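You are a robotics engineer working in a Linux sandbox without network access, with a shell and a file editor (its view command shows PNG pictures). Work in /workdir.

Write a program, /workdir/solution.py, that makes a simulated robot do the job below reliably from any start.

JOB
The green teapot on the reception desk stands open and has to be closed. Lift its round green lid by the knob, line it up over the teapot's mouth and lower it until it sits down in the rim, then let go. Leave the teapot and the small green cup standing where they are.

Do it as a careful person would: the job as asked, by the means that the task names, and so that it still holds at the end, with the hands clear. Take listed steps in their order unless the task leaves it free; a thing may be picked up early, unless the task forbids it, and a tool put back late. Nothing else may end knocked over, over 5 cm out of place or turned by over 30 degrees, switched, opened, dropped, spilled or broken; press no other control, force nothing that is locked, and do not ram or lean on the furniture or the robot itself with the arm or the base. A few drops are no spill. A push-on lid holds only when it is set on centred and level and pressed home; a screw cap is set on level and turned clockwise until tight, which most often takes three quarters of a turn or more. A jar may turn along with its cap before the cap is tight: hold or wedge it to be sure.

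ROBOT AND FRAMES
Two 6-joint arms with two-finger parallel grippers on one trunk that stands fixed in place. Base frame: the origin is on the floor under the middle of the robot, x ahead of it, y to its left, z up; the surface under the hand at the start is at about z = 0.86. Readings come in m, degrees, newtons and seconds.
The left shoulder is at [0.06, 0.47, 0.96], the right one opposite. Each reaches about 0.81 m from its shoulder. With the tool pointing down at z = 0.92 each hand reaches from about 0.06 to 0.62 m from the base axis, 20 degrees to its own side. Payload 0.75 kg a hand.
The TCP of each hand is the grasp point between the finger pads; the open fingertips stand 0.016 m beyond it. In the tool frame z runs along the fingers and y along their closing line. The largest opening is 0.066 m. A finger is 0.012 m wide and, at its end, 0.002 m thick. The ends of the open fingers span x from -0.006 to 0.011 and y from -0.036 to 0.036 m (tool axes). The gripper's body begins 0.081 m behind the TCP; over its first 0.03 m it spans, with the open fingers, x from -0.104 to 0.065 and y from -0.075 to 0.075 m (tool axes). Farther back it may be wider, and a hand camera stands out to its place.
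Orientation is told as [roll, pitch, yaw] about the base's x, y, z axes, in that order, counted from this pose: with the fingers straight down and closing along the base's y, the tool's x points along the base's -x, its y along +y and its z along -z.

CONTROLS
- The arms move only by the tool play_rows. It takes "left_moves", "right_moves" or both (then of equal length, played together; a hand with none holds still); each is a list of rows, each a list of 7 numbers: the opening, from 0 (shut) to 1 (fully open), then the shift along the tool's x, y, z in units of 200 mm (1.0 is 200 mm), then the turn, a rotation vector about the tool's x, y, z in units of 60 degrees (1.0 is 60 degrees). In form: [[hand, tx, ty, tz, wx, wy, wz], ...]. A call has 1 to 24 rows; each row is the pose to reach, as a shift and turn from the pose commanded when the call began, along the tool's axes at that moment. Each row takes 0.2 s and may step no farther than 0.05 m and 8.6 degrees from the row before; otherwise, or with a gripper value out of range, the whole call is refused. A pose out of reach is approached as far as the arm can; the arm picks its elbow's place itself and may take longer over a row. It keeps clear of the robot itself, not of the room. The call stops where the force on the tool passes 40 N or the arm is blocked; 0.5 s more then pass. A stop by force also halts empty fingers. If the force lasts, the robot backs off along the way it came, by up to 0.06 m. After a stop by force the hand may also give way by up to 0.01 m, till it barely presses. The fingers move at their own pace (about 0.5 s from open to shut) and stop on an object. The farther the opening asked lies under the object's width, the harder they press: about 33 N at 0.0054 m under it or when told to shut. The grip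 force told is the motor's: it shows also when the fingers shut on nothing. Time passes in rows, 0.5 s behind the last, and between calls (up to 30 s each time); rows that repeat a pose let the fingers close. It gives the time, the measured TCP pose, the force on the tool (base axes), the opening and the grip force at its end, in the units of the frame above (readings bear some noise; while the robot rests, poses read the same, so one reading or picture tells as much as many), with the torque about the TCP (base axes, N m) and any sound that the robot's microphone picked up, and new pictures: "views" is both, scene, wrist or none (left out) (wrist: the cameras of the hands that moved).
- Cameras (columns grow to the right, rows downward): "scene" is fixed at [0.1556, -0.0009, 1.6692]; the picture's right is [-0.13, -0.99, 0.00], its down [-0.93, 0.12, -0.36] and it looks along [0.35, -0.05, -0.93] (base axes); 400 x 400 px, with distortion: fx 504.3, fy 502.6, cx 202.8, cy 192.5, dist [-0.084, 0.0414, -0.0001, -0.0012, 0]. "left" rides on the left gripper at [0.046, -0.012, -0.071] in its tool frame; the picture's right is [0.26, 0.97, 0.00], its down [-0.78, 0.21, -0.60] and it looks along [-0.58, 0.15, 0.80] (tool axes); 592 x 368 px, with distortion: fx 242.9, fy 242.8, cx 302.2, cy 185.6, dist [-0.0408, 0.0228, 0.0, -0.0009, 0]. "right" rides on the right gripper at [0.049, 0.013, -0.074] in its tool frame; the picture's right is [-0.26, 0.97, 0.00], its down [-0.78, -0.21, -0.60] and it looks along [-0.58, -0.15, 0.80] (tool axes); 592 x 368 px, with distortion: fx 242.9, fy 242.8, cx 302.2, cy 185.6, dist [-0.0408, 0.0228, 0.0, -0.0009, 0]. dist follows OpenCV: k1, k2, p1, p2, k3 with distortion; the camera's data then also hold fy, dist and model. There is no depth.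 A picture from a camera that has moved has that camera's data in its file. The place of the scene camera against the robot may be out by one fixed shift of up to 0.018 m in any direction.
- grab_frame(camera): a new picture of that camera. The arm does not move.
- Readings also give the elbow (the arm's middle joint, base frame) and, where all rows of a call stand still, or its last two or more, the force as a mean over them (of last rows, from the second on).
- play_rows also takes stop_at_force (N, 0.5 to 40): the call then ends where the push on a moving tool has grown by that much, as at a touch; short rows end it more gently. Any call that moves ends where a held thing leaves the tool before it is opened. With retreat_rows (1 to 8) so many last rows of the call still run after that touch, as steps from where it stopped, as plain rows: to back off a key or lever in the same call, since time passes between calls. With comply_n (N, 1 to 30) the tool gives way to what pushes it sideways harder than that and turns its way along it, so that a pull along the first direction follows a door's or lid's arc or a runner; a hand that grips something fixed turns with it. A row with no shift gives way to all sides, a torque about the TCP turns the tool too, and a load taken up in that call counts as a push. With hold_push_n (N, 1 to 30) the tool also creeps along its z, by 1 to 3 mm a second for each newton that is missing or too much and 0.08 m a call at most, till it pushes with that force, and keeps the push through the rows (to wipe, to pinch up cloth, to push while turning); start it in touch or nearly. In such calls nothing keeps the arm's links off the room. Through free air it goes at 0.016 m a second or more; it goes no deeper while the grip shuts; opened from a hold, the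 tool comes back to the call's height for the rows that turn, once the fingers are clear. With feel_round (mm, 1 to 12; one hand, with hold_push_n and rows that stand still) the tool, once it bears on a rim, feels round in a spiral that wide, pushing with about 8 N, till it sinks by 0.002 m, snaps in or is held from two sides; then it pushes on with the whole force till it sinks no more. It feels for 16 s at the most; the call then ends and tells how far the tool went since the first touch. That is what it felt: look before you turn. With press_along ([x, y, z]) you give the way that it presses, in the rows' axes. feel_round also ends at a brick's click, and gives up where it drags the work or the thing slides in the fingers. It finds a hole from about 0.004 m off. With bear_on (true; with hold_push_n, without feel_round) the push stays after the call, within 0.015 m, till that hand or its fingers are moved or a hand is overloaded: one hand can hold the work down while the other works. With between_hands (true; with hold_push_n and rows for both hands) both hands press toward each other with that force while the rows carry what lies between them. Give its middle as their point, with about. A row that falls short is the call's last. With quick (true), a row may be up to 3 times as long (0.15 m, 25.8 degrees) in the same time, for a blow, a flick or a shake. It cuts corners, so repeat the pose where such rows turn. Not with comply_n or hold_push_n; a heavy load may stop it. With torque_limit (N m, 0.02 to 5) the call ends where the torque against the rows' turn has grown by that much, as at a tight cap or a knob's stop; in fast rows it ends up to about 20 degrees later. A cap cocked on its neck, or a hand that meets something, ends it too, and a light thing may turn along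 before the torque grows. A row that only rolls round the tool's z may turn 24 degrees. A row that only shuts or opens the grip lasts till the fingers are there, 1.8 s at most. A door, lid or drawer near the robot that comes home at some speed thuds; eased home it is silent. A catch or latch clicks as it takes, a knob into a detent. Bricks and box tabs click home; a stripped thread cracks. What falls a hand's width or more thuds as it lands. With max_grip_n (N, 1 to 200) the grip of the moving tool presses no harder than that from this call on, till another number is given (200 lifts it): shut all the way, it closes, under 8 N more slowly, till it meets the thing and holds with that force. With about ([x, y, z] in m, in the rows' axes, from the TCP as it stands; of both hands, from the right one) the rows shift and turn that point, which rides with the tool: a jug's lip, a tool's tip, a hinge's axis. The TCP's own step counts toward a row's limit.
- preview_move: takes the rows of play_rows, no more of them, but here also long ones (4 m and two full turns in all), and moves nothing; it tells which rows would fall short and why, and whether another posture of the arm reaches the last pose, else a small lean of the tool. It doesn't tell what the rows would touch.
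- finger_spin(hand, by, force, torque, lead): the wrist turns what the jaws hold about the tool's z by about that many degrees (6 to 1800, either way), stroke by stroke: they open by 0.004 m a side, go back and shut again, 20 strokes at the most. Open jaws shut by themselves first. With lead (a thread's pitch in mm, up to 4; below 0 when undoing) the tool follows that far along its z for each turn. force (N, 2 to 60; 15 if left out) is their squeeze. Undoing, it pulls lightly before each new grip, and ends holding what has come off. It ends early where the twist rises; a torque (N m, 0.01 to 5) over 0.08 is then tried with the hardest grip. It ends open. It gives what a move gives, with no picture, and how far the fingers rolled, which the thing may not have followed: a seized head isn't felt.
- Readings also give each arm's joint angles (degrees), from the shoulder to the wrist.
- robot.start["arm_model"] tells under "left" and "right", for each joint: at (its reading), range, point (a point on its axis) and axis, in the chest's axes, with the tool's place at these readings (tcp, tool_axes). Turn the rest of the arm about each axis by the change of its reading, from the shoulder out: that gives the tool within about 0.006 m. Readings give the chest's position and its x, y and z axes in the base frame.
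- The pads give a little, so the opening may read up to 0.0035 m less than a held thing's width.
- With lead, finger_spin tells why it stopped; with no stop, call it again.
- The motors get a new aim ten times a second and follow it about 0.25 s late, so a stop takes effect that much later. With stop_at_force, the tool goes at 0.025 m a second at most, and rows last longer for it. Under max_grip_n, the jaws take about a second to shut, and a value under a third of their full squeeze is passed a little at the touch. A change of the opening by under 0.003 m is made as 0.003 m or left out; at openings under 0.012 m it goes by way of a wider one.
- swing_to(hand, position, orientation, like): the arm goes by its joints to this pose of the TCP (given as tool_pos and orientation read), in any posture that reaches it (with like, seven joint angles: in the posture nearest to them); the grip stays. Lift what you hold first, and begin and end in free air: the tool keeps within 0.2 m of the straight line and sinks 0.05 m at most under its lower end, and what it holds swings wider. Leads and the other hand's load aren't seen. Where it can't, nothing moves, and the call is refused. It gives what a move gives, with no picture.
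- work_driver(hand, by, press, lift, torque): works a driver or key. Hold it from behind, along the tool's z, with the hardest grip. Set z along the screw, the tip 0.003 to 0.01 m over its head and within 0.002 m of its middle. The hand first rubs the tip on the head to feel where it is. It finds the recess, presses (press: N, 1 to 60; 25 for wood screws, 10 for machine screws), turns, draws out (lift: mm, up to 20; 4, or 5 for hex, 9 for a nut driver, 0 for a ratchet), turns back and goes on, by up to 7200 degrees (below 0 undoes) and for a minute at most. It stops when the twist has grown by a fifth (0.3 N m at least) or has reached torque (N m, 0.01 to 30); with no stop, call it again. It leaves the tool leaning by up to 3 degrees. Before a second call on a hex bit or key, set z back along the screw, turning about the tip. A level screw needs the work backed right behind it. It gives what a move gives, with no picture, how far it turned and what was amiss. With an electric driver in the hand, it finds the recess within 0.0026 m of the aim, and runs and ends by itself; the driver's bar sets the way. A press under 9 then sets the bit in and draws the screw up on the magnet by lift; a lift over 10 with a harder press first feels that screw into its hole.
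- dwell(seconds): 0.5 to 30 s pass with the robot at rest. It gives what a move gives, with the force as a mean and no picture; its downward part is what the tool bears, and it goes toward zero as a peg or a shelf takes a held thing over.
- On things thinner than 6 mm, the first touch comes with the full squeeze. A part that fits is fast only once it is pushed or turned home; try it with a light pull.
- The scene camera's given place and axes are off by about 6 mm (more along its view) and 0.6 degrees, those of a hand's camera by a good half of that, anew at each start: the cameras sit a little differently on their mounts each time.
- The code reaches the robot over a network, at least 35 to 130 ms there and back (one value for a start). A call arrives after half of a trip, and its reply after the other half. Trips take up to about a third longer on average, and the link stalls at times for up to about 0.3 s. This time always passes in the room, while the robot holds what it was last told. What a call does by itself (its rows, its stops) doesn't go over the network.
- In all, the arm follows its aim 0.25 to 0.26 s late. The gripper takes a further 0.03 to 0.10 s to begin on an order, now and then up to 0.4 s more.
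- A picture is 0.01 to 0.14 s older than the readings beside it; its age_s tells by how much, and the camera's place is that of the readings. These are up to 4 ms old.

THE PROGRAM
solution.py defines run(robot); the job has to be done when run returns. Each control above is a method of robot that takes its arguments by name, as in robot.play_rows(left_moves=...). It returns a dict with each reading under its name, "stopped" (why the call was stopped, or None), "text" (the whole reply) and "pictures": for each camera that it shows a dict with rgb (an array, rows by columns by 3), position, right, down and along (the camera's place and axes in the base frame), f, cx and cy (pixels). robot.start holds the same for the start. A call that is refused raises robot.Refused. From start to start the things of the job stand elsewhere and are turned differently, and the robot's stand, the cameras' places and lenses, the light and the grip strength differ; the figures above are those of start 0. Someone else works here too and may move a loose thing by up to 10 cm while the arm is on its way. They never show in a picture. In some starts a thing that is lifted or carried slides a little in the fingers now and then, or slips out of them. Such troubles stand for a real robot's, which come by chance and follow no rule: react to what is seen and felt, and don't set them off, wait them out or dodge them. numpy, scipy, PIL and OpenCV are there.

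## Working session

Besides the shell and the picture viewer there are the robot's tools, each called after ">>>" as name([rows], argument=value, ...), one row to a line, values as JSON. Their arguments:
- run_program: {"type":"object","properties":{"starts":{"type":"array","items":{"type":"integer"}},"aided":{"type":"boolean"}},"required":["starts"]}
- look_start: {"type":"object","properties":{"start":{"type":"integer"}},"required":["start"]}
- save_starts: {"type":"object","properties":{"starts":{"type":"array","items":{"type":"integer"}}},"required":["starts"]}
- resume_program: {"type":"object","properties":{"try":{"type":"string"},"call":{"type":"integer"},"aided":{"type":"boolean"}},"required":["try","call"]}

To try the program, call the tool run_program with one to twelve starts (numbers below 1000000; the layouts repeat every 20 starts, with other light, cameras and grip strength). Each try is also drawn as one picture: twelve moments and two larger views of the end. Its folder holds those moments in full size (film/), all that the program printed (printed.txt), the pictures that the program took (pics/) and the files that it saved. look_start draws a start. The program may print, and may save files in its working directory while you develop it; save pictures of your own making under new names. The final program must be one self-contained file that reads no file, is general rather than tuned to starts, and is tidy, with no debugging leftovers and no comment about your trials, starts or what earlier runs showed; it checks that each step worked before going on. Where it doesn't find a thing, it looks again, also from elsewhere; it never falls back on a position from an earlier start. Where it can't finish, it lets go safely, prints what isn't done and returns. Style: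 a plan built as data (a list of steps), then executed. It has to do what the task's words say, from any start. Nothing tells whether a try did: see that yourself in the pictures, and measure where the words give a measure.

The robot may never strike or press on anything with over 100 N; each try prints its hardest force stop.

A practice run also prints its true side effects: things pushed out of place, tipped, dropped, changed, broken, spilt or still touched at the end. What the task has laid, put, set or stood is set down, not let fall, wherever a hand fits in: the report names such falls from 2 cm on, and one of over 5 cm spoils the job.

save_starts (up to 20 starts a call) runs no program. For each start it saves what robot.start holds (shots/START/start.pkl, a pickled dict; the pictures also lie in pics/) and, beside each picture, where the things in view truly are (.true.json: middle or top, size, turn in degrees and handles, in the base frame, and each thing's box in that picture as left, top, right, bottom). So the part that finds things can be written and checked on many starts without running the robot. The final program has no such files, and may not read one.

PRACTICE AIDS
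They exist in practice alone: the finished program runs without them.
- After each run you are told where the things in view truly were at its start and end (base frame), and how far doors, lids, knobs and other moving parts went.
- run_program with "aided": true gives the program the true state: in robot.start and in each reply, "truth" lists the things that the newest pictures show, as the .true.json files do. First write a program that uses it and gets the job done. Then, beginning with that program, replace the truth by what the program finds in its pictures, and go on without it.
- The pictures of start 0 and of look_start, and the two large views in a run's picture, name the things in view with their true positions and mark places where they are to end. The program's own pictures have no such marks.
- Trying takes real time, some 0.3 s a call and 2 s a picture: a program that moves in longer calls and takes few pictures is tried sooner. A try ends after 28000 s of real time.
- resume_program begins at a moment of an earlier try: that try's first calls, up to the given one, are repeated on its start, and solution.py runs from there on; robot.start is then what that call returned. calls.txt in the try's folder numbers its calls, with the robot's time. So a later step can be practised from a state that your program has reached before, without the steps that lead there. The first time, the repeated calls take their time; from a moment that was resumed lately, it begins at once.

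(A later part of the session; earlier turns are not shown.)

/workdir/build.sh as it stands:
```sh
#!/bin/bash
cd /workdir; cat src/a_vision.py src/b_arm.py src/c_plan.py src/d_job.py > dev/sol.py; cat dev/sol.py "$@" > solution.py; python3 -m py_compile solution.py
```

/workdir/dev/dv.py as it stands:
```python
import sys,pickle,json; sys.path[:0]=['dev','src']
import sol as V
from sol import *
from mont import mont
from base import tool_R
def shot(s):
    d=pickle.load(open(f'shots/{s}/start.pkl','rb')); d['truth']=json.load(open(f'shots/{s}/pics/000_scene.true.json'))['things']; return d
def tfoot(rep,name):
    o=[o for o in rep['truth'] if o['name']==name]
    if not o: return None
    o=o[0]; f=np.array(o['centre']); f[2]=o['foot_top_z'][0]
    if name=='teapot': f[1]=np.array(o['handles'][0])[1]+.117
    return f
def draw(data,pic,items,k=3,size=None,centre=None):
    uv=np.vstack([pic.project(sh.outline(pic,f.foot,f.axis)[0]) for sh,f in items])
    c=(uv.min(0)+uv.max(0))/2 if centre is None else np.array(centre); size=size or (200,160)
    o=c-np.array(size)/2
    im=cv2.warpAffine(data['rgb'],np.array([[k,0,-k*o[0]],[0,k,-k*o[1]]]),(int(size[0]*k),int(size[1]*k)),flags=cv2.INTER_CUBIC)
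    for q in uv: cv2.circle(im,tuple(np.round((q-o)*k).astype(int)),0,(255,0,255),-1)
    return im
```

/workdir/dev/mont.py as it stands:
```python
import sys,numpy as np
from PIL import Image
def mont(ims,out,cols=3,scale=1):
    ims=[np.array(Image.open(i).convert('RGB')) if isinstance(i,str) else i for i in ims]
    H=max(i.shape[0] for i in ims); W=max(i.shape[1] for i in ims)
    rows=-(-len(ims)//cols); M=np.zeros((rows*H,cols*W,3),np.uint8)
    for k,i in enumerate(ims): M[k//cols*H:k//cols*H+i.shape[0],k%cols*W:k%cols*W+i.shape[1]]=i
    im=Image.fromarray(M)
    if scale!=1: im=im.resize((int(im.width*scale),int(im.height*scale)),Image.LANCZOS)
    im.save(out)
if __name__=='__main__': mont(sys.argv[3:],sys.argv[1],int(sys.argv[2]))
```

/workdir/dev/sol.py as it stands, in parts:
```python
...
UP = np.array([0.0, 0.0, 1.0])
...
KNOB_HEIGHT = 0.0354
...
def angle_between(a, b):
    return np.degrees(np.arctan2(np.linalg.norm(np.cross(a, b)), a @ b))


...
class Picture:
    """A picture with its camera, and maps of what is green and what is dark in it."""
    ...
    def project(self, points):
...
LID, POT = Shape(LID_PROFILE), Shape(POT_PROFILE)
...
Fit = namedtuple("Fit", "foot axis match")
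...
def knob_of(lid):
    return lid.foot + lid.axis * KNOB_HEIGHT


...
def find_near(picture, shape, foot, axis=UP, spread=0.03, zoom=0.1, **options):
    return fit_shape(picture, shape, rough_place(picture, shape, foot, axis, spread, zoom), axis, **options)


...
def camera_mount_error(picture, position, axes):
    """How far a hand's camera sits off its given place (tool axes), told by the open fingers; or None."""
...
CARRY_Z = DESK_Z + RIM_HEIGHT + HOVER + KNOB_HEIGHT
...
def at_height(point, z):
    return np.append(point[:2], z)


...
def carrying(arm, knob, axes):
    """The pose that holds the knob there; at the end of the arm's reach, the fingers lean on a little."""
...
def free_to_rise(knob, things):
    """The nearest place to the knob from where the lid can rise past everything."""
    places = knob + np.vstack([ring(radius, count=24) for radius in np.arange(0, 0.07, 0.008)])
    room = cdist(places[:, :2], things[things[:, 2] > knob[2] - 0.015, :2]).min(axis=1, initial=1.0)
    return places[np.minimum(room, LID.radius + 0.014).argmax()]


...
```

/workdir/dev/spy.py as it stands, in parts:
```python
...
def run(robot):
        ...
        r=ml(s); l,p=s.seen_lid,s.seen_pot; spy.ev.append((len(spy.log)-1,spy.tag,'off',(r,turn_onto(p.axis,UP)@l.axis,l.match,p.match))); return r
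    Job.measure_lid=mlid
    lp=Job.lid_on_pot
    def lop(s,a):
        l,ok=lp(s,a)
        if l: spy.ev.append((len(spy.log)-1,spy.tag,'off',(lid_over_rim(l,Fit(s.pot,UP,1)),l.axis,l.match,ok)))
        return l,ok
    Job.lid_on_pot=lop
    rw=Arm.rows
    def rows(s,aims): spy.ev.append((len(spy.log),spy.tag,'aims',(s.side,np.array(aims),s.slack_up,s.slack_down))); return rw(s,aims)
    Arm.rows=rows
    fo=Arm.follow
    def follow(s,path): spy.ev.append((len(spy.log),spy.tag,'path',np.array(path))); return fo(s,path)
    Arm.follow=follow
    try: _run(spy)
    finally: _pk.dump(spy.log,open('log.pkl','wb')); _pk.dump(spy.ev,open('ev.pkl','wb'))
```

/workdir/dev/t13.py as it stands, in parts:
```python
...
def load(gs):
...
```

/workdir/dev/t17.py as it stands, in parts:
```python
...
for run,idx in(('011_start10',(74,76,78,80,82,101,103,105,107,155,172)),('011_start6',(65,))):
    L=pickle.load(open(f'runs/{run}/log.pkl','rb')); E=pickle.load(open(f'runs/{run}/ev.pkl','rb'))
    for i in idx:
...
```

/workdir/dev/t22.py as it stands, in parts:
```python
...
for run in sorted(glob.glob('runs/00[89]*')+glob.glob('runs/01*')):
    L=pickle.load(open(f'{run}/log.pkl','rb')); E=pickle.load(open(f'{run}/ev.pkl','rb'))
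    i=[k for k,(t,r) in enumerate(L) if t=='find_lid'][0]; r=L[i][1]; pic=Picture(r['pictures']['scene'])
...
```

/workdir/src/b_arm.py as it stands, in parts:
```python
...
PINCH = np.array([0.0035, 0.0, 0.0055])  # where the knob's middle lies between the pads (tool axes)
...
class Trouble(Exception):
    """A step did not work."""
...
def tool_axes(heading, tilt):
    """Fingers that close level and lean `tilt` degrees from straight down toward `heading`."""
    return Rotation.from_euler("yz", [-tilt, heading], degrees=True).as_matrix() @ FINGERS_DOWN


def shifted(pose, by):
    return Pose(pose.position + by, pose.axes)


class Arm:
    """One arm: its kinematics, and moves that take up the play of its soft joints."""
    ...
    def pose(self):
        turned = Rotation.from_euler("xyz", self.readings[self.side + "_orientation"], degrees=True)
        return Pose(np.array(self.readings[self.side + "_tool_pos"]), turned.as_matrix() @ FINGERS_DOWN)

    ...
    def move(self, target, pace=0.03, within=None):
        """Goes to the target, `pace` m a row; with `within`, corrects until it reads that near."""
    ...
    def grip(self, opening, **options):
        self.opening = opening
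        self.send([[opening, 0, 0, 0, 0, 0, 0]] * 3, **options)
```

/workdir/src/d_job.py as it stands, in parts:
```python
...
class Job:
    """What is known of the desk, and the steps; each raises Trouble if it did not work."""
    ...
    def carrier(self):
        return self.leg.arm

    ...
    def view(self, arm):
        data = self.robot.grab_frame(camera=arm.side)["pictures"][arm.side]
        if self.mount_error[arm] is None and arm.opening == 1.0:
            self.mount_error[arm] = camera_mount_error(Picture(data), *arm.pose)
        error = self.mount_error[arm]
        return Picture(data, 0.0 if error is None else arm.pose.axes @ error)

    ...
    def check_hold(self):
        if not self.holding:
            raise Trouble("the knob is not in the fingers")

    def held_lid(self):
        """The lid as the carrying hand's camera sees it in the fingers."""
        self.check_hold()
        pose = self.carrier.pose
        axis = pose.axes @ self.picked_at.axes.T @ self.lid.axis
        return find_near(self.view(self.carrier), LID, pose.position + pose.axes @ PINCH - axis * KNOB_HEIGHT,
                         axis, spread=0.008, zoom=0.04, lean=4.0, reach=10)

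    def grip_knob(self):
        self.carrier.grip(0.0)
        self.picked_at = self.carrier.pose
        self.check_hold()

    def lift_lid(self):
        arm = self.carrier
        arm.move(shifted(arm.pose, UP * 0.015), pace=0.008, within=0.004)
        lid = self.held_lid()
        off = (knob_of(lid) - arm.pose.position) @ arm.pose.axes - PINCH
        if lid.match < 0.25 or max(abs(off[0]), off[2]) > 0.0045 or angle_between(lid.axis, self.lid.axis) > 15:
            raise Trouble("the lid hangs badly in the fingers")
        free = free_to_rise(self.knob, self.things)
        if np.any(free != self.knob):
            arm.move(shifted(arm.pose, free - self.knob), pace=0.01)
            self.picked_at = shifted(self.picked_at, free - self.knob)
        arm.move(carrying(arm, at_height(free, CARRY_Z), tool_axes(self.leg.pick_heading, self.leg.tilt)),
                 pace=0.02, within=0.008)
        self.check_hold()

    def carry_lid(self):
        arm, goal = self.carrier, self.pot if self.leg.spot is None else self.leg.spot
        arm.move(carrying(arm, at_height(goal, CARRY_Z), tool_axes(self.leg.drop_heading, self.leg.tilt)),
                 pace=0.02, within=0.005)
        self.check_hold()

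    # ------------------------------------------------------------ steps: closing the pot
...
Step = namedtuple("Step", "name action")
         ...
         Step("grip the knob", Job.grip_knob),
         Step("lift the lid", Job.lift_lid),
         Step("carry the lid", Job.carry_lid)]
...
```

>>> run_program(starts=[15,14], aided=true)

```text
start 15: the program ran to its end; ended at 498 s after 412 calls; force stops 7, the hardest at 40 N; side effects: none; picture: runs/015_start15/film.png
truly, at the start (base frame, m): teapot lid middle [0.44, -0.1, 0.88], turned -90.0 degrees; teapot middle [0.51, 0.103, 0.919], turned -90.0 degrees; tea cup middle [0.36, 0.04, 0.888], turned -90.0 degrees; visit card middle [0.35, 0.31, 0.86], turned -87.0 degrees; loyalty stamp middle [0.49, 0.37, 0.899], turned -90.0 degrees; card terminal cancel button middle [0.575, -0.124, 0.898], slid to -0.0 (shut 0.0, open 0.003); card terminal enter button middle [0.575, -0.176, 0.898], slid to -0.0 (shut 0.0, open 0.003); gift card middle [0.65, 0.07, 0.86], turned -85.0 degrees; visit card middle [0.35, 0.47, 0.86], turned -90.0 degrees; card terminal facial key middle [0.61, -0.124, 0.898], slid to -0.0 (shut 0.0, open 0.003); card terminal lash key middle [0.61, -0.15, 0.898], slid to -0.0 (shut 0.0, open 0.003); card terminal nails key middle [0.61, -0.176, 0.898], slid to -0.0 (shut 0.0, open 0.003); sample drawer middle [0.476, -0.05, 0.719], slid to 0.0 (shut 0.0, open 0.39); treatment timer start button middle [0.693, 0.252, 0.887], slid to -0.0 (shut 0.0, open 0.003); card terminal middle [0.65, -0.15, 0.878], turned -90.0 degrees; timer minutes dial middle [0.71, 0.302, 0.894], turned to 0.0 degrees (shut 0.0, open 180.0)
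truly, at the end (base frame, m): teapot lid middle [0.509, 0.097, 0.989], turned -127.0 degrees; teapot middle [0.51, 0.103, 0.919], turned -89.0 degrees; visit card middle [0.35, 0.31, 0.86], turned -87.0 degrees; visit card middle [0.35, 0.47, 0.86], turned -90.0 degrees; loyalty stamp middle [0.49, 0.37, 0.899], turned -90.0 degrees; coin middle [0.496, -0.395, 0.884], turned -90.0 degrees; tea cup middle [0.36, 0.04, 0.888], turned -90.0 degrees; coin middle [0.496, -0.458, 0.884], turned -90.0 degrees; ink pad middle [0.51, 0.51, 0.868], turned -90.0 degrees; coin middle [0.496, -0.52, 0.884], turned -90.0 degrees; card terminal enter button middle [0.575, -0.176, 0.898], slid to -0.0 (shut 0.0, open 0.003); card terminal cancel button middle [0.575, -0.124, 0.898], slid to -0.0 (shut 0.0, open 0.003); till cash drawer middle [0.565, -0.52, 0.896], slid to 0.0 (shut 0.0, open 0.3)
truly, parts that move: card terminal cancel button slides from 0 (shut) to 3 (open) mm: -0 at the start, -0 to -0 on the way, -0 at the end; card terminal enter button slides from 0 (shut) to 3 (open) mm: -0 at the start, -0 to -0 on the way, -0 at the end; card terminal facial key slides from 0 (shut) to 3 (open) mm: -0 at the start, -0 to -0 on the way, -0 at the end; card terminal lash key slides from 0 (shut) to 3 (open) mm: -0 at the start, -0 to -0 on the way, -0 at the end; card terminal nails key slides from 0 (shut) to 3 (open) mm: -0 at the start, -0 to -0 on the way, -0 at the end; sample drawer slides from 0 (shut) to 390 (open) mm: 0 at the start, 0 to 0 on the way, 0 at the end; treatment timer start button slides from 0 (shut) to 3 (open) mm: -0 at the start, -0 to -0 on the way, -0 at the end; timer minutes dial turns from 0 (shut) to 180 (open) degrees: 0 at the start,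 0 to 0 on the way, 0 at the end
Could not bring the fingers round the knob: the lid is not where it was.
aim [0.006 0.    0.   ] sink says False
Could not check: the lid does not sit level in the rim.
on pot True False
aim [-0.006  0.     0.   ] sink says False
Could not check: the lid does not sit level in the rim.
on pot True False
aim [0.    0.006 0.   ] sink says True
Could not check: CHECK SAID SEATED.
on pot True True
aim [ 0.    -0.006  0.   ] sink says False
Could not check: the lid does not sit level in the rim.
on pot True False
aim [0.009 0.009 0.   ] sink says False
Could not check: the lid does not sit level in the rim.
on pot True False
aim [-0.003 -0.001  0.   ] sink says False
Could not check: the lid does not sit level in the rim.
on pot True False
The lid sits in the teapot's rim.

start 14: the program ran to its end; ended at 295 s after 201 calls; force stops 0; side effects: none; picture: runs/015_start14/film.png
truly, at the start (base frame, m): teapot lid middle [0.49, -0.2, 0.88], turned -90.0 degrees; teapot middle [0.56, 0.003, 0.919], turned -90.0 degrees; tea cup middle [0.41, -0.06, 0.888], turned -90.0 degrees; visit card middle [0.4, 0.21, 0.86], turned -87.0 degrees; loyalty stamp middle [0.54, 0.27, 0.899], turned -90.0 degrees; visit card middle [0.4, 0.37, 0.86], turned -90.0 degrees; card terminal cancel button middle [0.625, -0.224, 0.898], slid to -0.0 (shut 0.0, open 0.003); card terminal enter button middle [0.625, -0.276, 0.898], slid to -0.0 (shut 0.0, open 0.003); card terminal facial key middle [0.66, -0.224, 0.898], slid to -0.0 (shut 0.0, open 0.003); card terminal lash key middle [0.66, -0.25, 0.898], slid to -0.0 (shut 0.0, open 0.003); card terminal nails key middle [0.66, -0.276, 0.898], slid to -0.0 (shut 0.0, open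 0.003); sample drawer middle [0.526, -0.15, 0.719], slid to 0.0 (shut 0.0, open 0.39)
truly, at the end (base frame, m): teapot lid middle [0.418, -0.129, 0.881], turned 59.0 degrees; teapot middle [0.56, 0.004, 0.919], turned -90.0 degrees; visit card middle [0.4, 0.37, 0.86], turned -90.0 degrees; visit card middle [0.4, 0.21, 0.86], turned -87.0 degrees; tea cup middle [0.407, -0.061, 0.888], turned -98.0 degrees; loyalty stamp middle [0.54, 0.27, 0.899], turned -90.0 degrees; ink pad middle [0.56, 0.41, 0.868], turned -90.0 degrees; card terminal enter button middle [0.625, -0.276, 0.898], slid to -0.0 (shut 0.0, open 0.003); card terminal cancel button middle [0.625, -0.224, 0.898], slid to -0.0 (shut 0.0, open 0.003)
truly, parts that move: card terminal cancel button slides from 0 (shut) to 3 (open) mm: -0 at the start, -0 to -0 on the way, -0 at the end; card terminal enter button slides from 0 (shut) to 3 (open) mm: -0 at the start, -0 to -0 on the way, -0 at the end; card terminal facial key slides from 0 (shut) to 3 (open) mm: -0 at the start, -0 to -0 on the way, -0 at the end; card terminal lash key slides from 0 (shut) to 3 (open) mm: -0 at the start, -0 to -0 on the way, -0 at the end; card terminal nails key slides from 0 (shut) to 3 (open) mm: -0 at the start, -0 to -0 on the way, -0 at the end; sample drawer slides from 0 (shut) to 390 (open) mm: 0 at the start, 0 to 0 on the way, 0 at the end; treatment timer start button slides from 0 (shut) to 3 (open) mm: -0 at the start, -0 to -0 on the way, -0 at the end; timer minutes dial turns from 0 (shut) to 180 (open) degrees: 0 at the start, 0 to 0 on the way, 0 at the end
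Could not bring the fingers round the knob: the lid is not where it was.
Could not carry the lid: the right arm fell short: stopped in row 7 (right hand): the held thing left the tool; the commanded pose is now the measured one.
on pot False False
Could not look at the lid from near: the lid is not where it was.
on pot False False
Could not look at the lid from near: the lid is not where it was.
on pot False False
Could not look at the lid from near: the lid is not where it was.
on pot False False
Could not look at the lid from near: the lid is not where it was.
on pot False False
Could not look at the lid from near: the lid is not where it was.
on pot False False
Could not look at the lid from near: the lid is not where it was.
on pot False False
Could not look at the lid from near: the lid is not where it was.
on pot False False
Could not look at the lid from near: the lid is not where it was.
Not done: the lid is not seen to sit in the teapot's rim.
```

```bash
cd /workdir && python3 dev/rep.py f runs/015_start14 | cut -c1-150 | head -72; python3 dev/rep.py f runs/015_start15 | grep -A1 stopped | cut -c1-120
```

```text
== runs/015_start14
1 3 clear_han mv l n11 [ 245.4  316.1 1127. ] w66.0 F[ 6. -9.  8.] 
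2 5 clear_han mv r n8 [ 245.1 -313.  1122.3] w66.0 F[7. 8. 8.] 
3 0 find_pot see s | true[ -70. -200. -109.] tilt 0
4 0 find_lid see s | true[ -70. -200. -109.] tilt 0
5 0 choose_wa see s | true[ -70. -200. -109.] tilt 0
      >> leg ('right', 51, -7, 24, 0.31, None, array([0., 0.]))
6 9 look_at_l mv r n9 [ 389.7 -183.7 1046.9] w66.0 F[ -8. -10.  -3.] 
7 11 look_at_l mv r n6 [ 388.3 -187.3  983.6] w66.0 F[0. 1. 8.] 
8 0 look_at_l see r L0.94 | true[ -70. -200. -109.] tilt 0
      >> leg ('right', 51, -9, 22, 0.33, None, array([ 14., -17.]))
9 13 reach_kno mv r n7 [ 447.6 -200.8  939.8] w66.0 F[-3. -0.  5.] 
10 0 reach_kno see r L0.02 | true[ -29. -124. -109.] tilt 0
      >> trouble the lid is not where it was
11 15 free_hand mv r n4 [ 443.  -200.5  961.1] w66.0 F[ 2.  0. -9.] 
12 18 free_hand mv r n10 [ 394.6 -190.6 1041.5] w66.0 F[ 3.  1. -8.] 
13 20 clear_han mv r n10 [ 248.9 -312.7 1121.8] w66.0 F[ 1.  3. -7.] 
14 0 find_pot see s | true[ -29. -124. -109.] tilt 0
15 0 find_lid see s | true[ -29. -124. -109.] tilt 0
16 0 choose_wa see s | true[ -29. -124. -109.] tilt 0
      >> leg ('right', 46, 5, 42, 0.2, None, array([ 14., -17.]))
17 24 look_at_l mv r n12 [ 449.  -143.3 1048.5] w66.0 F[-10. -13.  -6.] 
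18 26 look_at_l mv r n5 [ 450.6 -144.1  988.2] w66.0 F[1. 2. 6.] 
19 0 look_at_l see r L0.90 | true[ -29. -124. -109.] tilt 0
      >> leg ('right', 46, 6, 43, 0.17, None, array([ 13., -15.]))
20 29 reach_kno mv r n7 [ 492.  -136.2  942.3] w66.0 F[-0.  2.  5.] 
21 0 reach_kno see r L0.88 | true[ -29. -124. -109.] tilt 0
22 30 reach_kno mv r n5 [ 517.7 -135.4  914.7] w66.0 F[0. 1. 6.] 
23 0 reach_kno see r L0.87 | true[ -29. -124. -109.] tilt 0
24 33 reach_kno mv r n6 [ 539.1 -132.3  901.7] w66.0 F[-12. -10.   2.] 
25 0 reach_kno see r L0.87 | true[ -29. -124. -109.] tilt 0
26 34 reach_kno mv r n3 [ 535.9 -133.5  898.2] w66.0 F[14. 11. -6.] 
27 0 reach_kno see r L0.85 | true[ -29. -124. -109.] tilt 0
28 36 reach_kno mv r n3 [ 535.6 -133.7  899.9] w66.0 F[  1.   2. -10.] 
29 0 reach_kno see r L0.84 | true[ -29. -124. -109.] tilt 0
30 37 grip_knob mv r n3 [ 536.  -133.4  901.8] w18.4 F[ 7.  8. -1.] 
31 39 lift_lid mv r n4 [ 536.3 -133.5  913.1] w18.4 F[  0.   0. -11.] 
32 0 lift_lid see r L0.90 | true[ -29. -125.  -98.] tilt 0
33 41 lift_lid mv r n7 [ 498.6 -123.2  915.6] w18.2 F[13. 13. -6.] 
34 44 lift_lid mv r n9 [ 496.2 -122.2 1051.6] w18.2 F[  2.   2. -10.] 
35 46 carry_lid mv r n9 [ 552.3  -34.6 1055.6] w0.0 F[2. 2. 1.] stopped in row 7 (right hand): the held thing left the tool; the commanded pose is now
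      >> trouble the right arm fell short: stopped in row 7 (right hand): the held thing left the tool; the commanded pose is now the measured one
36 48 free_hand mv r n3 [ 551.4  -34.3 1053.6] w65.8 F[-1.  0. -1.] 
37 49 free_hand mv r n4 [ 544.4  -41.5 1085.8] w65.8 F[ 3.  2. -8.] 
38 52 free_hand mv r n10 [ 500.   -70.  1165.9] w65.8 F[ 3.  2. -7.] 
39 55 clear_han mv r n14 [ 246.  -313.8 1122. ] w65.8 F[7. 6. 7.] 
40 0 find_pot see s | true[-142. -129. -108.] tilt 137
41 0 find_lid see s | true[-142. -129. -108.] tilt 137
42 0 find_lid see s | true[-142. -129. -108.] tilt 137
43 0 find_lid see s | true[-142. -129. -108.] tilt 137
44 60 find_lid mv l n14 [ 477.4   79.9 1003.7] w66.0 F[-12.   8.  -2.] 
45 0 find_lid see l | true[-142. -129. -108.] tilt 137
46 62 find_lid mv l n4 [ 478.2   81.3 1039.2] w66.0 F[-14.  13.  -8.] 
47 65 find_lid mv l n14 [ 244.5  311.8 1124.2] w66.0 F[ 8. -6.  9.] 
48 68 find_lid mv r n14 [ 476.   -99.  1008.3] w65.8 F[-14. -11.  -4.] 
49 0 find_lid see r | true[-142. -129. -108.] tilt 137
50 70 find_lid mv r n4 [ 476.9  -98.6 1046.4] w65.8 F[ 1. -0. -7.] 
51 73 find_lid mv r n13 [ 245.2 -311.8 1116.9] w65.8 F[9. 5. 6.] 
52 75 find_lid mv r n3 [ 250.  -310.6 1123.4] w65.8 F[-7. -4. -8.] 
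53 0 find_lid see r | true[-142. -129. -108.] tilt 137
54 0 choose_wa see s | true[-142. -129. -108.] tilt 137
      >> leg ('right', 56, 84, 22, 0.29, None, array([ 22., -15.]))
55 78 look_at_l mv r n12 [ 419.  -209.7 1043.8] w65.8 F[-13.  -4.  -4.] 
56 80 look_at_l mv r n6 [ 420.5 -210.6  973.3] w65.8 F[0. 1. 6.] 
57 0 look_at_l see r L0.18 | true[-142. -129. -108.] tilt 137
      >> trouble the lid is not where it was
58 82 clear_han mv r n5 [ 421.8 -212.2 1042.8] w65.8 F[ 2.  3. -8.] 
59 85 clear_han mv r n12 [ 246.7 -307.2 1120.9] w65.8 F[ 5.  2. -6.] 
60 0 find_pot see s | true[-142. -129. -108.] tilt 137
61 0 find_lid see s | true[-142. -129. -108.] tilt 137
62 0 find_lid see s | true[-142. -129. -108.] tilt 137
63 0 find_lid see s | true[-142. -129. -108.] tilt 137
36 52 line_up mv r n3 [ 508.3   98.8 1039.7] w18.4 F[-15. -22.  -8.] stopped in row 3 (right hand): the force on the too
37 53 line_up mv r n3 [ 508.6  100.6 1056.4] w18.4 F[-2.  1. -9.] 
38 54 line_up mv r n4 [ 509.1  100.3 1056.7] w18.4 F[2. 2. 1.] stopped in row 3 (right hand): the force on the tool pass
39 55 line_up mv r n4 [ 509.5  100.  1056.6] w18.4 F[-4. -6.  1.] 
--
50 64 seat_lid mv r n3 [ 513.2  101.2 1016.5] w18.4 F[-1. -2. -1.] stopped in row 3 (right hand): the force on the tool 
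51 65 seat_lid mv r n3 [ 513.    99.4 1031.6] w18.4 F[6. 8. 3.] stopped in row 3 (right hand): the force on the tool pas
52 66 seat_lid mv r n4 [ 513.    99.4 1031.6] w18.4 F[-10. -15.  -2.] 
--
56 70 seat_lid mv r n5 [ 513.9  100.5 1020. ] w18.4 F[10. 17.  5.] stopped in row 5 (right hand): the force on the tool 
57 71 seat_lid mv r n3 [ 513.5   99.6 1027.2] w18.4 F[10. 14.  6.] stopped in row 3 (right hand): the force on the tool 
58 73 seat_lid mv r n6 [ 513.8  100.1 1027.9] w18.4 F[-10. -16.  -2.] 
--
62 76 seat_lid mv r n5 [ 514.6   99.4 1014.5] w18.4 F[-3. -7. -2.] stopped in row 5 (right hand): the force on the tool 
63 78 seat_lid mv r n4 [ 512.2   99.5 1026. ] w18.4 F[ 8. 12. -4.] 
```

View /workdir/runs/015_start14/film.png

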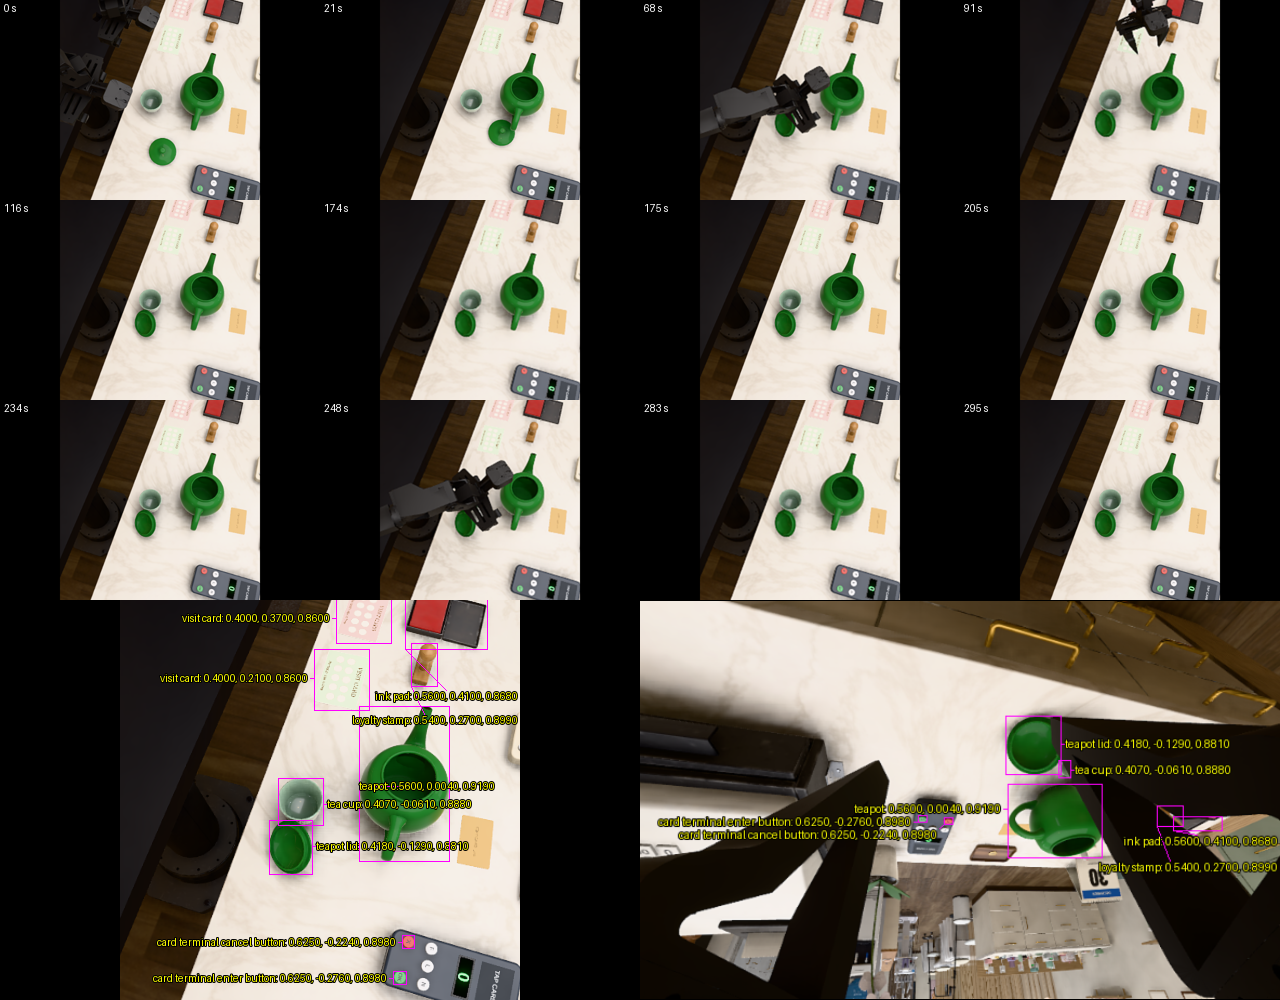

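```bash
cd /workdir && sed -n 30,38p runs/015_start14/calls.txt | cut -c1-150; cat > solution.py <<'E'
import pickle
def run(robot):
    r=robot.grab_frame(camera='right')
    pickle.dump([robot.start,r],open('log.pkl','wb'))
E
```

```text
30 37.4 s play_rows
31 38.9 s play_rows
32 39.0 s grab_frame
33 41.2 s play_rows
34 43.7 s play_rows
35 46.0 s play_rows
36 47.7 s play_rows
37 49.1 s play_rows
38 51.8 s play_rows
```

>>> resume_program(try="015_start14", call=34, aided=true)

```text
start 14: the program ran to its end; ended at 44 s after 1 calls; force stops 0; side effects: teapot lid is still touched; picture: runs/016_start14/film.png
truly, at the start (base frame, m): teapot lid middle [0.49, -0.2, 0.88], turned -90.0 degrees; teapot middle [0.56, 0.003, 0.919], turned -90.0 degrees; tea cup middle [0.41, -0.06, 0.888], turned -90.0 degrees; visit card middle [0.4, 0.21, 0.86], turned -87.0 degrees; loyalty stamp middle [0.54, 0.27, 0.899], turned -90.0 degrees; visit card middle [0.4, 0.37, 0.86], turned -90.0 degrees; card terminal cancel button middle [0.625, -0.224, 0.898], slid to -0.0 (shut 0.0, open 0.003); card terminal enter button middle [0.625, -0.276, 0.898], slid to -0.0 (shut 0.0, open 0.003); card terminal facial key middle [0.66, -0.224, 0.898], slid to -0.0 (shut 0.0, open 0.003); card terminal lash key middle [0.66, -0.25, 0.898], slid to -0.0 (shut 0.0, open 0.003); card terminal nails key middle [0.66, -0.276, 0.898], slid to -0.0 (shut 0.0, open 0.003); sample drawer middle [0.526, -0.15, 0.719], slid to 0.0 (shut 0.0, open 0.39)
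truly, at the end (base frame, m): teapot lid middle [0.496, -0.113, 1.018], turned -90.0 degrees; teapot middle [0.56, 0.003, 0.919], turned -90.0 degrees; tea cup middle [0.41, -0.06, 0.888], turned -90.0 degrees; card terminal cancel button middle [0.625, -0.224, 0.898], slid to -0.0 (shut 0.0, open 0.003); card terminal facial key middle [0.66, -0.224, 0.898], slid to -0.0 (shut 0.0, open 0.003); card terminal enter button middle [0.625, -0.276, 0.898], slid to -0.0 (shut 0.0, open 0.003); card terminal lash key middle [0.66, -0.25, 0.898], slid to -0.0 (shut 0.0, open 0.003); card terminal nails key middle [0.66, -0.276, 0.898], slid to -0.0 (shut 0.0, open 0.003); gift card middle [0.7, -0.03, 0.86], turned -85.0 degrees; card terminal middle [0.7, -0.25, 0.878], turned -90.0 degrees; visit card middle [0.4, 0.37, 0.86], turned -90.0 degrees; visit card middle [0.4, 0.21, 0.86], turned -87.0 degrees; sample drawer middle [0.526, -0.15, 0.719], slid to 0.0 (shut 0.0, open 0.39); loyalty stamp middle [0.54, 0.27, 0.899], turned -90.0 degrees; coin dish middle [0.83, -0.05, 0.866], turned -90.0 degrees; ink pad middle [0.56, 0.41, 0.868], turned -90.0 degrees
truly, parts that move: card terminal cancel button slides from 0 (shut) to 3 (open) mm: -0 at the start, -0 to -0 on the way, -0 at the end; card terminal enter button slides from 0 (shut) to 3 (open) mm: -0 at the start, -0 to -0 on the way, -0 at the end; card terminal facial key slides from 0 (shut) to 3 (open) mm: -0 at the start, -0 to -0 on the way, -0 at the end; card terminal lash key slides from 0 (shut) to 3 (open) mm: -0 at the start, -0 to -0 on the way, -0 at the end; card terminal nails key slides from 0 (shut) to 3 (open) mm: -0 at the start, -0 to -0 on the way, -0 at the end; sample drawer slides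 from 0 (shut) to 390 (open) mm: 0 at the start, 0 to 0 on the way, 0 at the end; treatment timer start button slides from 0 (shut) to 3 (open) mm: -0 at the start, -0 to -0 on the way, -0 at the end
```

```bash
cd /workdir && bash build.sh && cat > dev/t23.py <<'E'
from dv import *
L=pickle.load(open('runs/015_start14/log.pkl','rb')); M=pickle.load(open('runs/016_start14/log.pkl','rb'))
ims=[L[32][1]['pictures']['right']['rgb'],M[1]['pictures']['right']['rgb'],L[57][1]['pictures']['right']['rgb'],cv2.resize(L[40][1]['pictures']['scene']['rgb'][170:293,0:197],(592,368),interpolation=cv2.INTER_CUBIC)]
mont(ims,'pics/z.png',2); print(L[35][1]['text'][-400:]); print([o for o in L[57][1]['truth'] if o['name']=='teapot lid'])
E
python3 dev/t23.py
```

```text
 0.0
right_finger_force: 22.7
right_joint angles: [43.5, 33.3, 0.0, 53.9, -9.2, 47.2, 12.0]
right_elbow: [0.215, -0.322, 1.1779]
right joints allow a turn about the tool's z of: [160.0, -180.0]
chest position: [-0.0001, 0.0, 0.9601]
chest axes: [[1.0, 0.0, 0.0], [0.0, 1.0, 0.0], [0.0, 0.0, 1.0]]
stopped in row 7 (right hand): the held thing left the tool; the commanded pose is now the measured one
[{'name': 'teapot lid', 'centre': [0.418, -0.129, 0.881], 'size': [0.086, 0.086, 0.04], 'yaw': 59.0, 'tilt': 137, 'foot_top_z': [0.832, 0.93], 'handles': [[0.425, -0.122, 0.87]]}]
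```

View /workdir/pics/z.png

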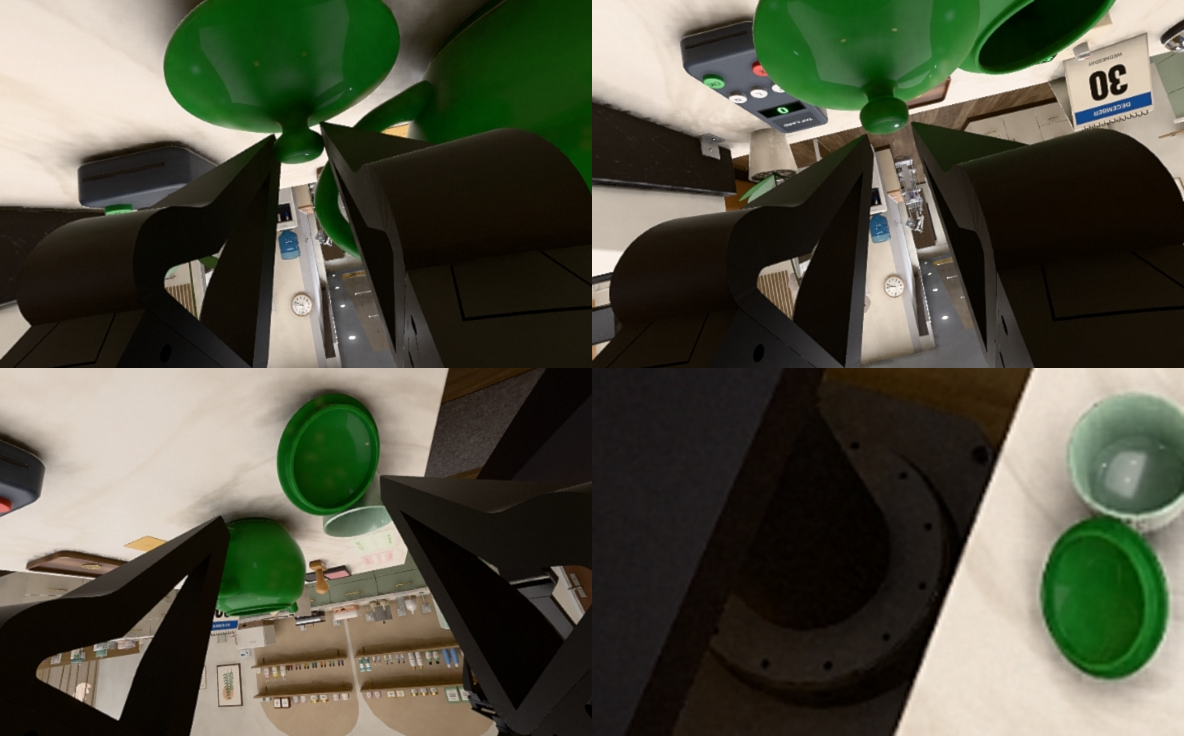

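```bash
cd /workdir && cat > dev/t24.py <<'E'
from dv import *
import glob
np.set_printoptions(precision=0,suppress=True,linewidth=200)
for run in sys.argv[1:]:
    L=pickle.load(open(f'{run}/log.pkl','rb')); rd=dict(L[0][1]); arms=[Arm(None,h,rd) for h in('left','right')]; out=[]; ref=None
    for i,(t,r) in enumerate(L[1:],1):
        rd.update({k:v for k,v in r.items() if k!='time' or v})
        a=[a for a in arms if .008<a.width<.025]
        if not a:
            if ref is not None: out.append('LOST' if min(b.width for b in arms)<.008 else '|')
            ref=None; continue
        o=[o for o in r.get('truth',[]) if o['name']=='teapot lid']
        if o and 'camera' in r['args']:
            dz=(o[0]['handles'][0][2]-a[0].pose.position[2])*1e3
            if ref is None: ref=dz
            out.append('%.0f'%(ref-dz))
    print(run[5:],' '.join(out).replace('-0 ','0 '))
E
python3 dev/t24.py runs/00[789]* runs/01[0-5]*
```

```text
Traceback (most recent call last):
  File "/workdir/dev/t24.py", line 13, in <module>
    if o and 'camera' in r['args']:
                         ~^^^^^^^^
KeyError: 'args'
```

```bash
cd /workdir && python3 dev/t24.py runs/00[89]* runs/01[0-5]*
```

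```text
008_start0 0 1 1 0 0 0 0 0 0 0 0 |
008_start1 0 -3 -3 -2 -2 -2 -2 -2 -2 -2 |
008_start4 0 7 7 7 8 7 |
009_start11 
009_start12 0 -1 -1 -1 -2 -1 -3 -3 -3 |
009_start17 0 2 2 2 1 1 2 | 0 -1 -1 -1 -1 -1 -1 -1 |
009_start19 0 0 0 2 2 2 3 3 3 2 |
009_start2 0 -2 -2 0 -2 -2 -2 -2 -2 -2 |
009_start7 0 LOST 0 LOST 0 4 4 3 4 3 4 4 |
010_start11 0 11 11 12 12 11 11 13 12 12 11 12 11 11 |
010_start17 0 1 1 1 1 1 1 1 1 1 |
010_start5 0 6 6 7 8 6 7 6 6 6 6 |
010_start7 0 4 4 4 5 4 5 5 5 |
010_start8 0 -5 -5 -4 -4 -5 -5 -4 -4 -4 -4 |
011_start10 0 11 11 12 12 12 12 11 11 | 0 0 0 1 1 1 1 2 2 1 |
011_start6 0 1 1 1 1 1 1 1 1 1 1 |
012_start13 0 0 0 1 0 1 1 1 1 1 1 | 0 -2 -2 -1 -1 -1 -1 -1 0 | 0 -1 -1 0 1 1 0 0 1 0 0 | 0 -1 -1 0 0 0 0 0 0 0 | 0 1 1 1 2 2 2 1 2 1 2 |
012_start14 0 -7 -7 -7 -7 -7 -7 -7 | 0 -1 -1 -2 -1 -1 -1 -1 -1 -2 -2 -2 | 0 -1 -1 2 2 2 4 3 3 4 | 0 0 0 0 0 1 0 1 1 1 1 0 |
013_start16 0 | 0 0 0 0 1 0 1 1 0 0 1 1 1 1 0 0 1 1 0 |
013_start4 0 11 11 10 10 10 10 11 11 11 10 |
013_start5 0 | 0 4 4 6 5 7 7 6 7 6 7 |
013_start9 0 -9 -9 -8 -9 -9 -8 -8 -9 -8 -8 -8 |
014_start16 0 4 4 | 0 8 8 8 7 6 6 6 7 6 5 6 6 8 8 7 7 8 7 |
014_start3 0 -4 -4 -3 -4 -3 -4 -4 -4 -4 -5 -4 -5 -5 -4 -5 -5 -4 -4 -4 -4 -4 -4 -4 -4 |
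014_start5 0 6 6 7 6 4 5 3 4 3 4 3 4 4 7 6 6 6 5 5 5 5 |
015_start14 0 LOST
015_start15 0 2 2 1 1 1 1 2 1 1 1 1 1 1 1 1 2 1 | 0 0 0 0 1 0 0 0 0 0 | 0 1 1 0 1 1 1 1 0 | 0 0 0 0 0 0 -1 -1 -1 -1 | 0 1 1 1 1 1 1 1 0 1 1 | 0 -1 -1 -1 0 0 0 0 -1 | 0 1 1 2 1 1 1 2 1 |
```

```bash
cd /workdir && cat > dev/t25.py <<'E'
from dv import *
ims=[]
for run in sys.argv[1:]:
    L=pickle.load(open(f'runs/{run}/log.pkl','rb')); E=pickle.load(open(f'runs/{run}/ev.pkl','rb'))
    e=[e for e in E if e[1]=='line_up' and e[2]=='fit' and e[3][0]=='LID'][0]
    data=list(L[e[0]][1]['pictures'].values())[0]; pic=Picture(data); pic.position=e[3][2]; f=Fit(*e[3][1])
    im=draw(data,pic,[(LID,f)],4,(80,70),pic.project(knob_of(f))); cv2.putText(im,run,(5,20),0,.6,(255,255,0),2); ims.append(im)
mont(ims,'pics/z.png',4)
E
python3 dev/t25.py 008_start0 010_start11 011_start10 013_start4 008_start4 013_start9 010_start5 009_start7
```

```text
(no output)
```

View /workdir/pics/z.png

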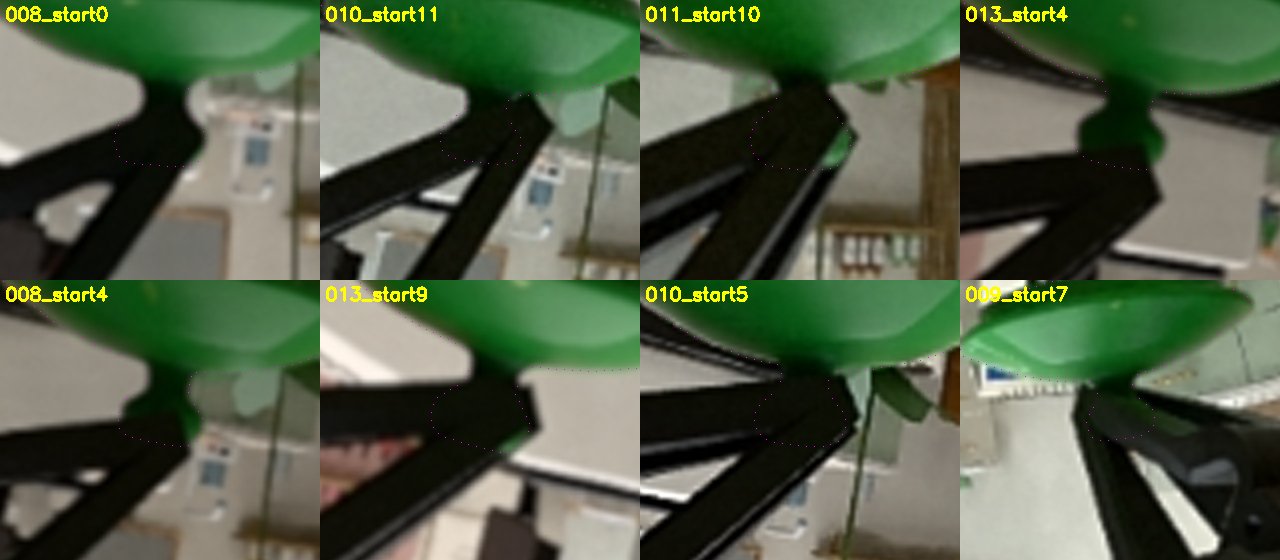

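```bash
cd /workdir && python3 - <<'E'
def rep(s,a,b):
    assert s.count(a)==1,(s.count(a),a); return s.replace(a,b)
p='src/d_job.py'; s=open(p).read()
old=s[s.index("    def held_lid(self):"):s.index("    def carry_lid(self):")]
new='''    def held_lid(self):
        """The lid as the carrying hand sees it, and how far its knob is from its place between the pads."""
        self.check_hold()
        position, axes = self.carrier.pose
        pinch, axis = position + axes @ PINCH, axes @ self.picked_at.axes.T @ self.lid.axis
        lid = find_near(self.view(self.carrier), LID, pinch - axis * (KNOB_HEIGHT + 0.003), axis,
                        spread=0.011, zoom=0.04, lean=4.0, reach=10)
        return lid, knob_of(lid) - pinch

    def grip_knob(self):
        self.carrier.grip(0.0)
        self.picked_at = self.carrier.pose
        self.check_hold()

    def try_grip(self):
        arm = self.carrier
        arm.move(shifted(arm.pose, UP * 0.015), pace=0.008, within=0.004)
        lid, off = self.held_lid()
        aside, _, outward = off @ arm.pose.axes
        if lid.match < 0.25 or max(abs(aside), outward) > 0.0045 or angle_between(lid.axis, self.lid.axis) > 15:
            raise Trouble("the lid hangs badly in the fingers")

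    def lift_lid(self):
        arm, free = self.carrier, free_to_rise(self.knob, self.things)
        if np.any(free != self.knob):
            arm.move(shifted(arm.pose, free - self.knob), pace=0.01)
            self.picked_at = shifted(self.picked_at, free - self.knob)
        arm.move(carrying(arm, at_height(free, CARRY_Z), tool_axes(self.leg.pick_heading, self.leg.tilt)),
                 pace=0.02, within=0.008)
        lid, off = self.held_lid()
        if lid.match > 0.3 and off[2] < -0.006:
            raise Trouble("the lid has slid in the fingers")

'''
s=s.replace(old,new)
s=rep(s,'''         Step("lift the lid", Job.lift_lid),''','''         Step("try the grip", Job.try_grip),
         Step("lift the lid", Job.lift_lid),''')
open(p,'w').write(s)
p='dev/spy.py'; s=open(p).read()
s=rep(s,"    rw=Arm.rows\n","""    hl=Job.held_lid
    def hel(s):
        l,o=hl(s); spy.ev.append((len(spy.log)-1,spy.tag,'off',(o,l.axis,l.match,0))); return l,o
    Job.held_lid=hel
    rw=Arm.rows
""")
open(p,'w').write(s)
E
bash build.sh dev/spy.py; cat > dev/t26.py <<'E'
from dv import *
L=pickle.load(open('runs/015_start14/log.pkl','rb')); M=pickle.load(open('runs/016_start14/log.pkl','rb'))
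rd=dict(L[0][1]); a=Arm(None,'right',rd); err=camera_mount_error(Picture(rd['pictures']['right']),*a.pose)
for mv,pc in((L[31][1],L[32][1]),(L[34][1],M[1])):
    rd.update(mv); position,axes=a.pose; pic=Picture(pc['pictures']['right'],axes@err); pinch=position+axes@PINCH
    f=find_near(pic,LID,pinch-UP*(KNOB_HEIGHT+.003),UP,spread=.011,zoom=.04,lean=4.,reach=10); print(f.match,(knob_of(f)-pinch)*1e3,f.axis)
E
python3 dev/t26.py
```

```text
0.9027777777777777 [ 0.19904893  0.45485689 -1.37689475] [0.00537288 0.03757561 0.99927934]
0.7789855072463768 [  1.11451669   0.36357337 -14.72174627] [-0.02011166  0.00145111  0.99979669]
```

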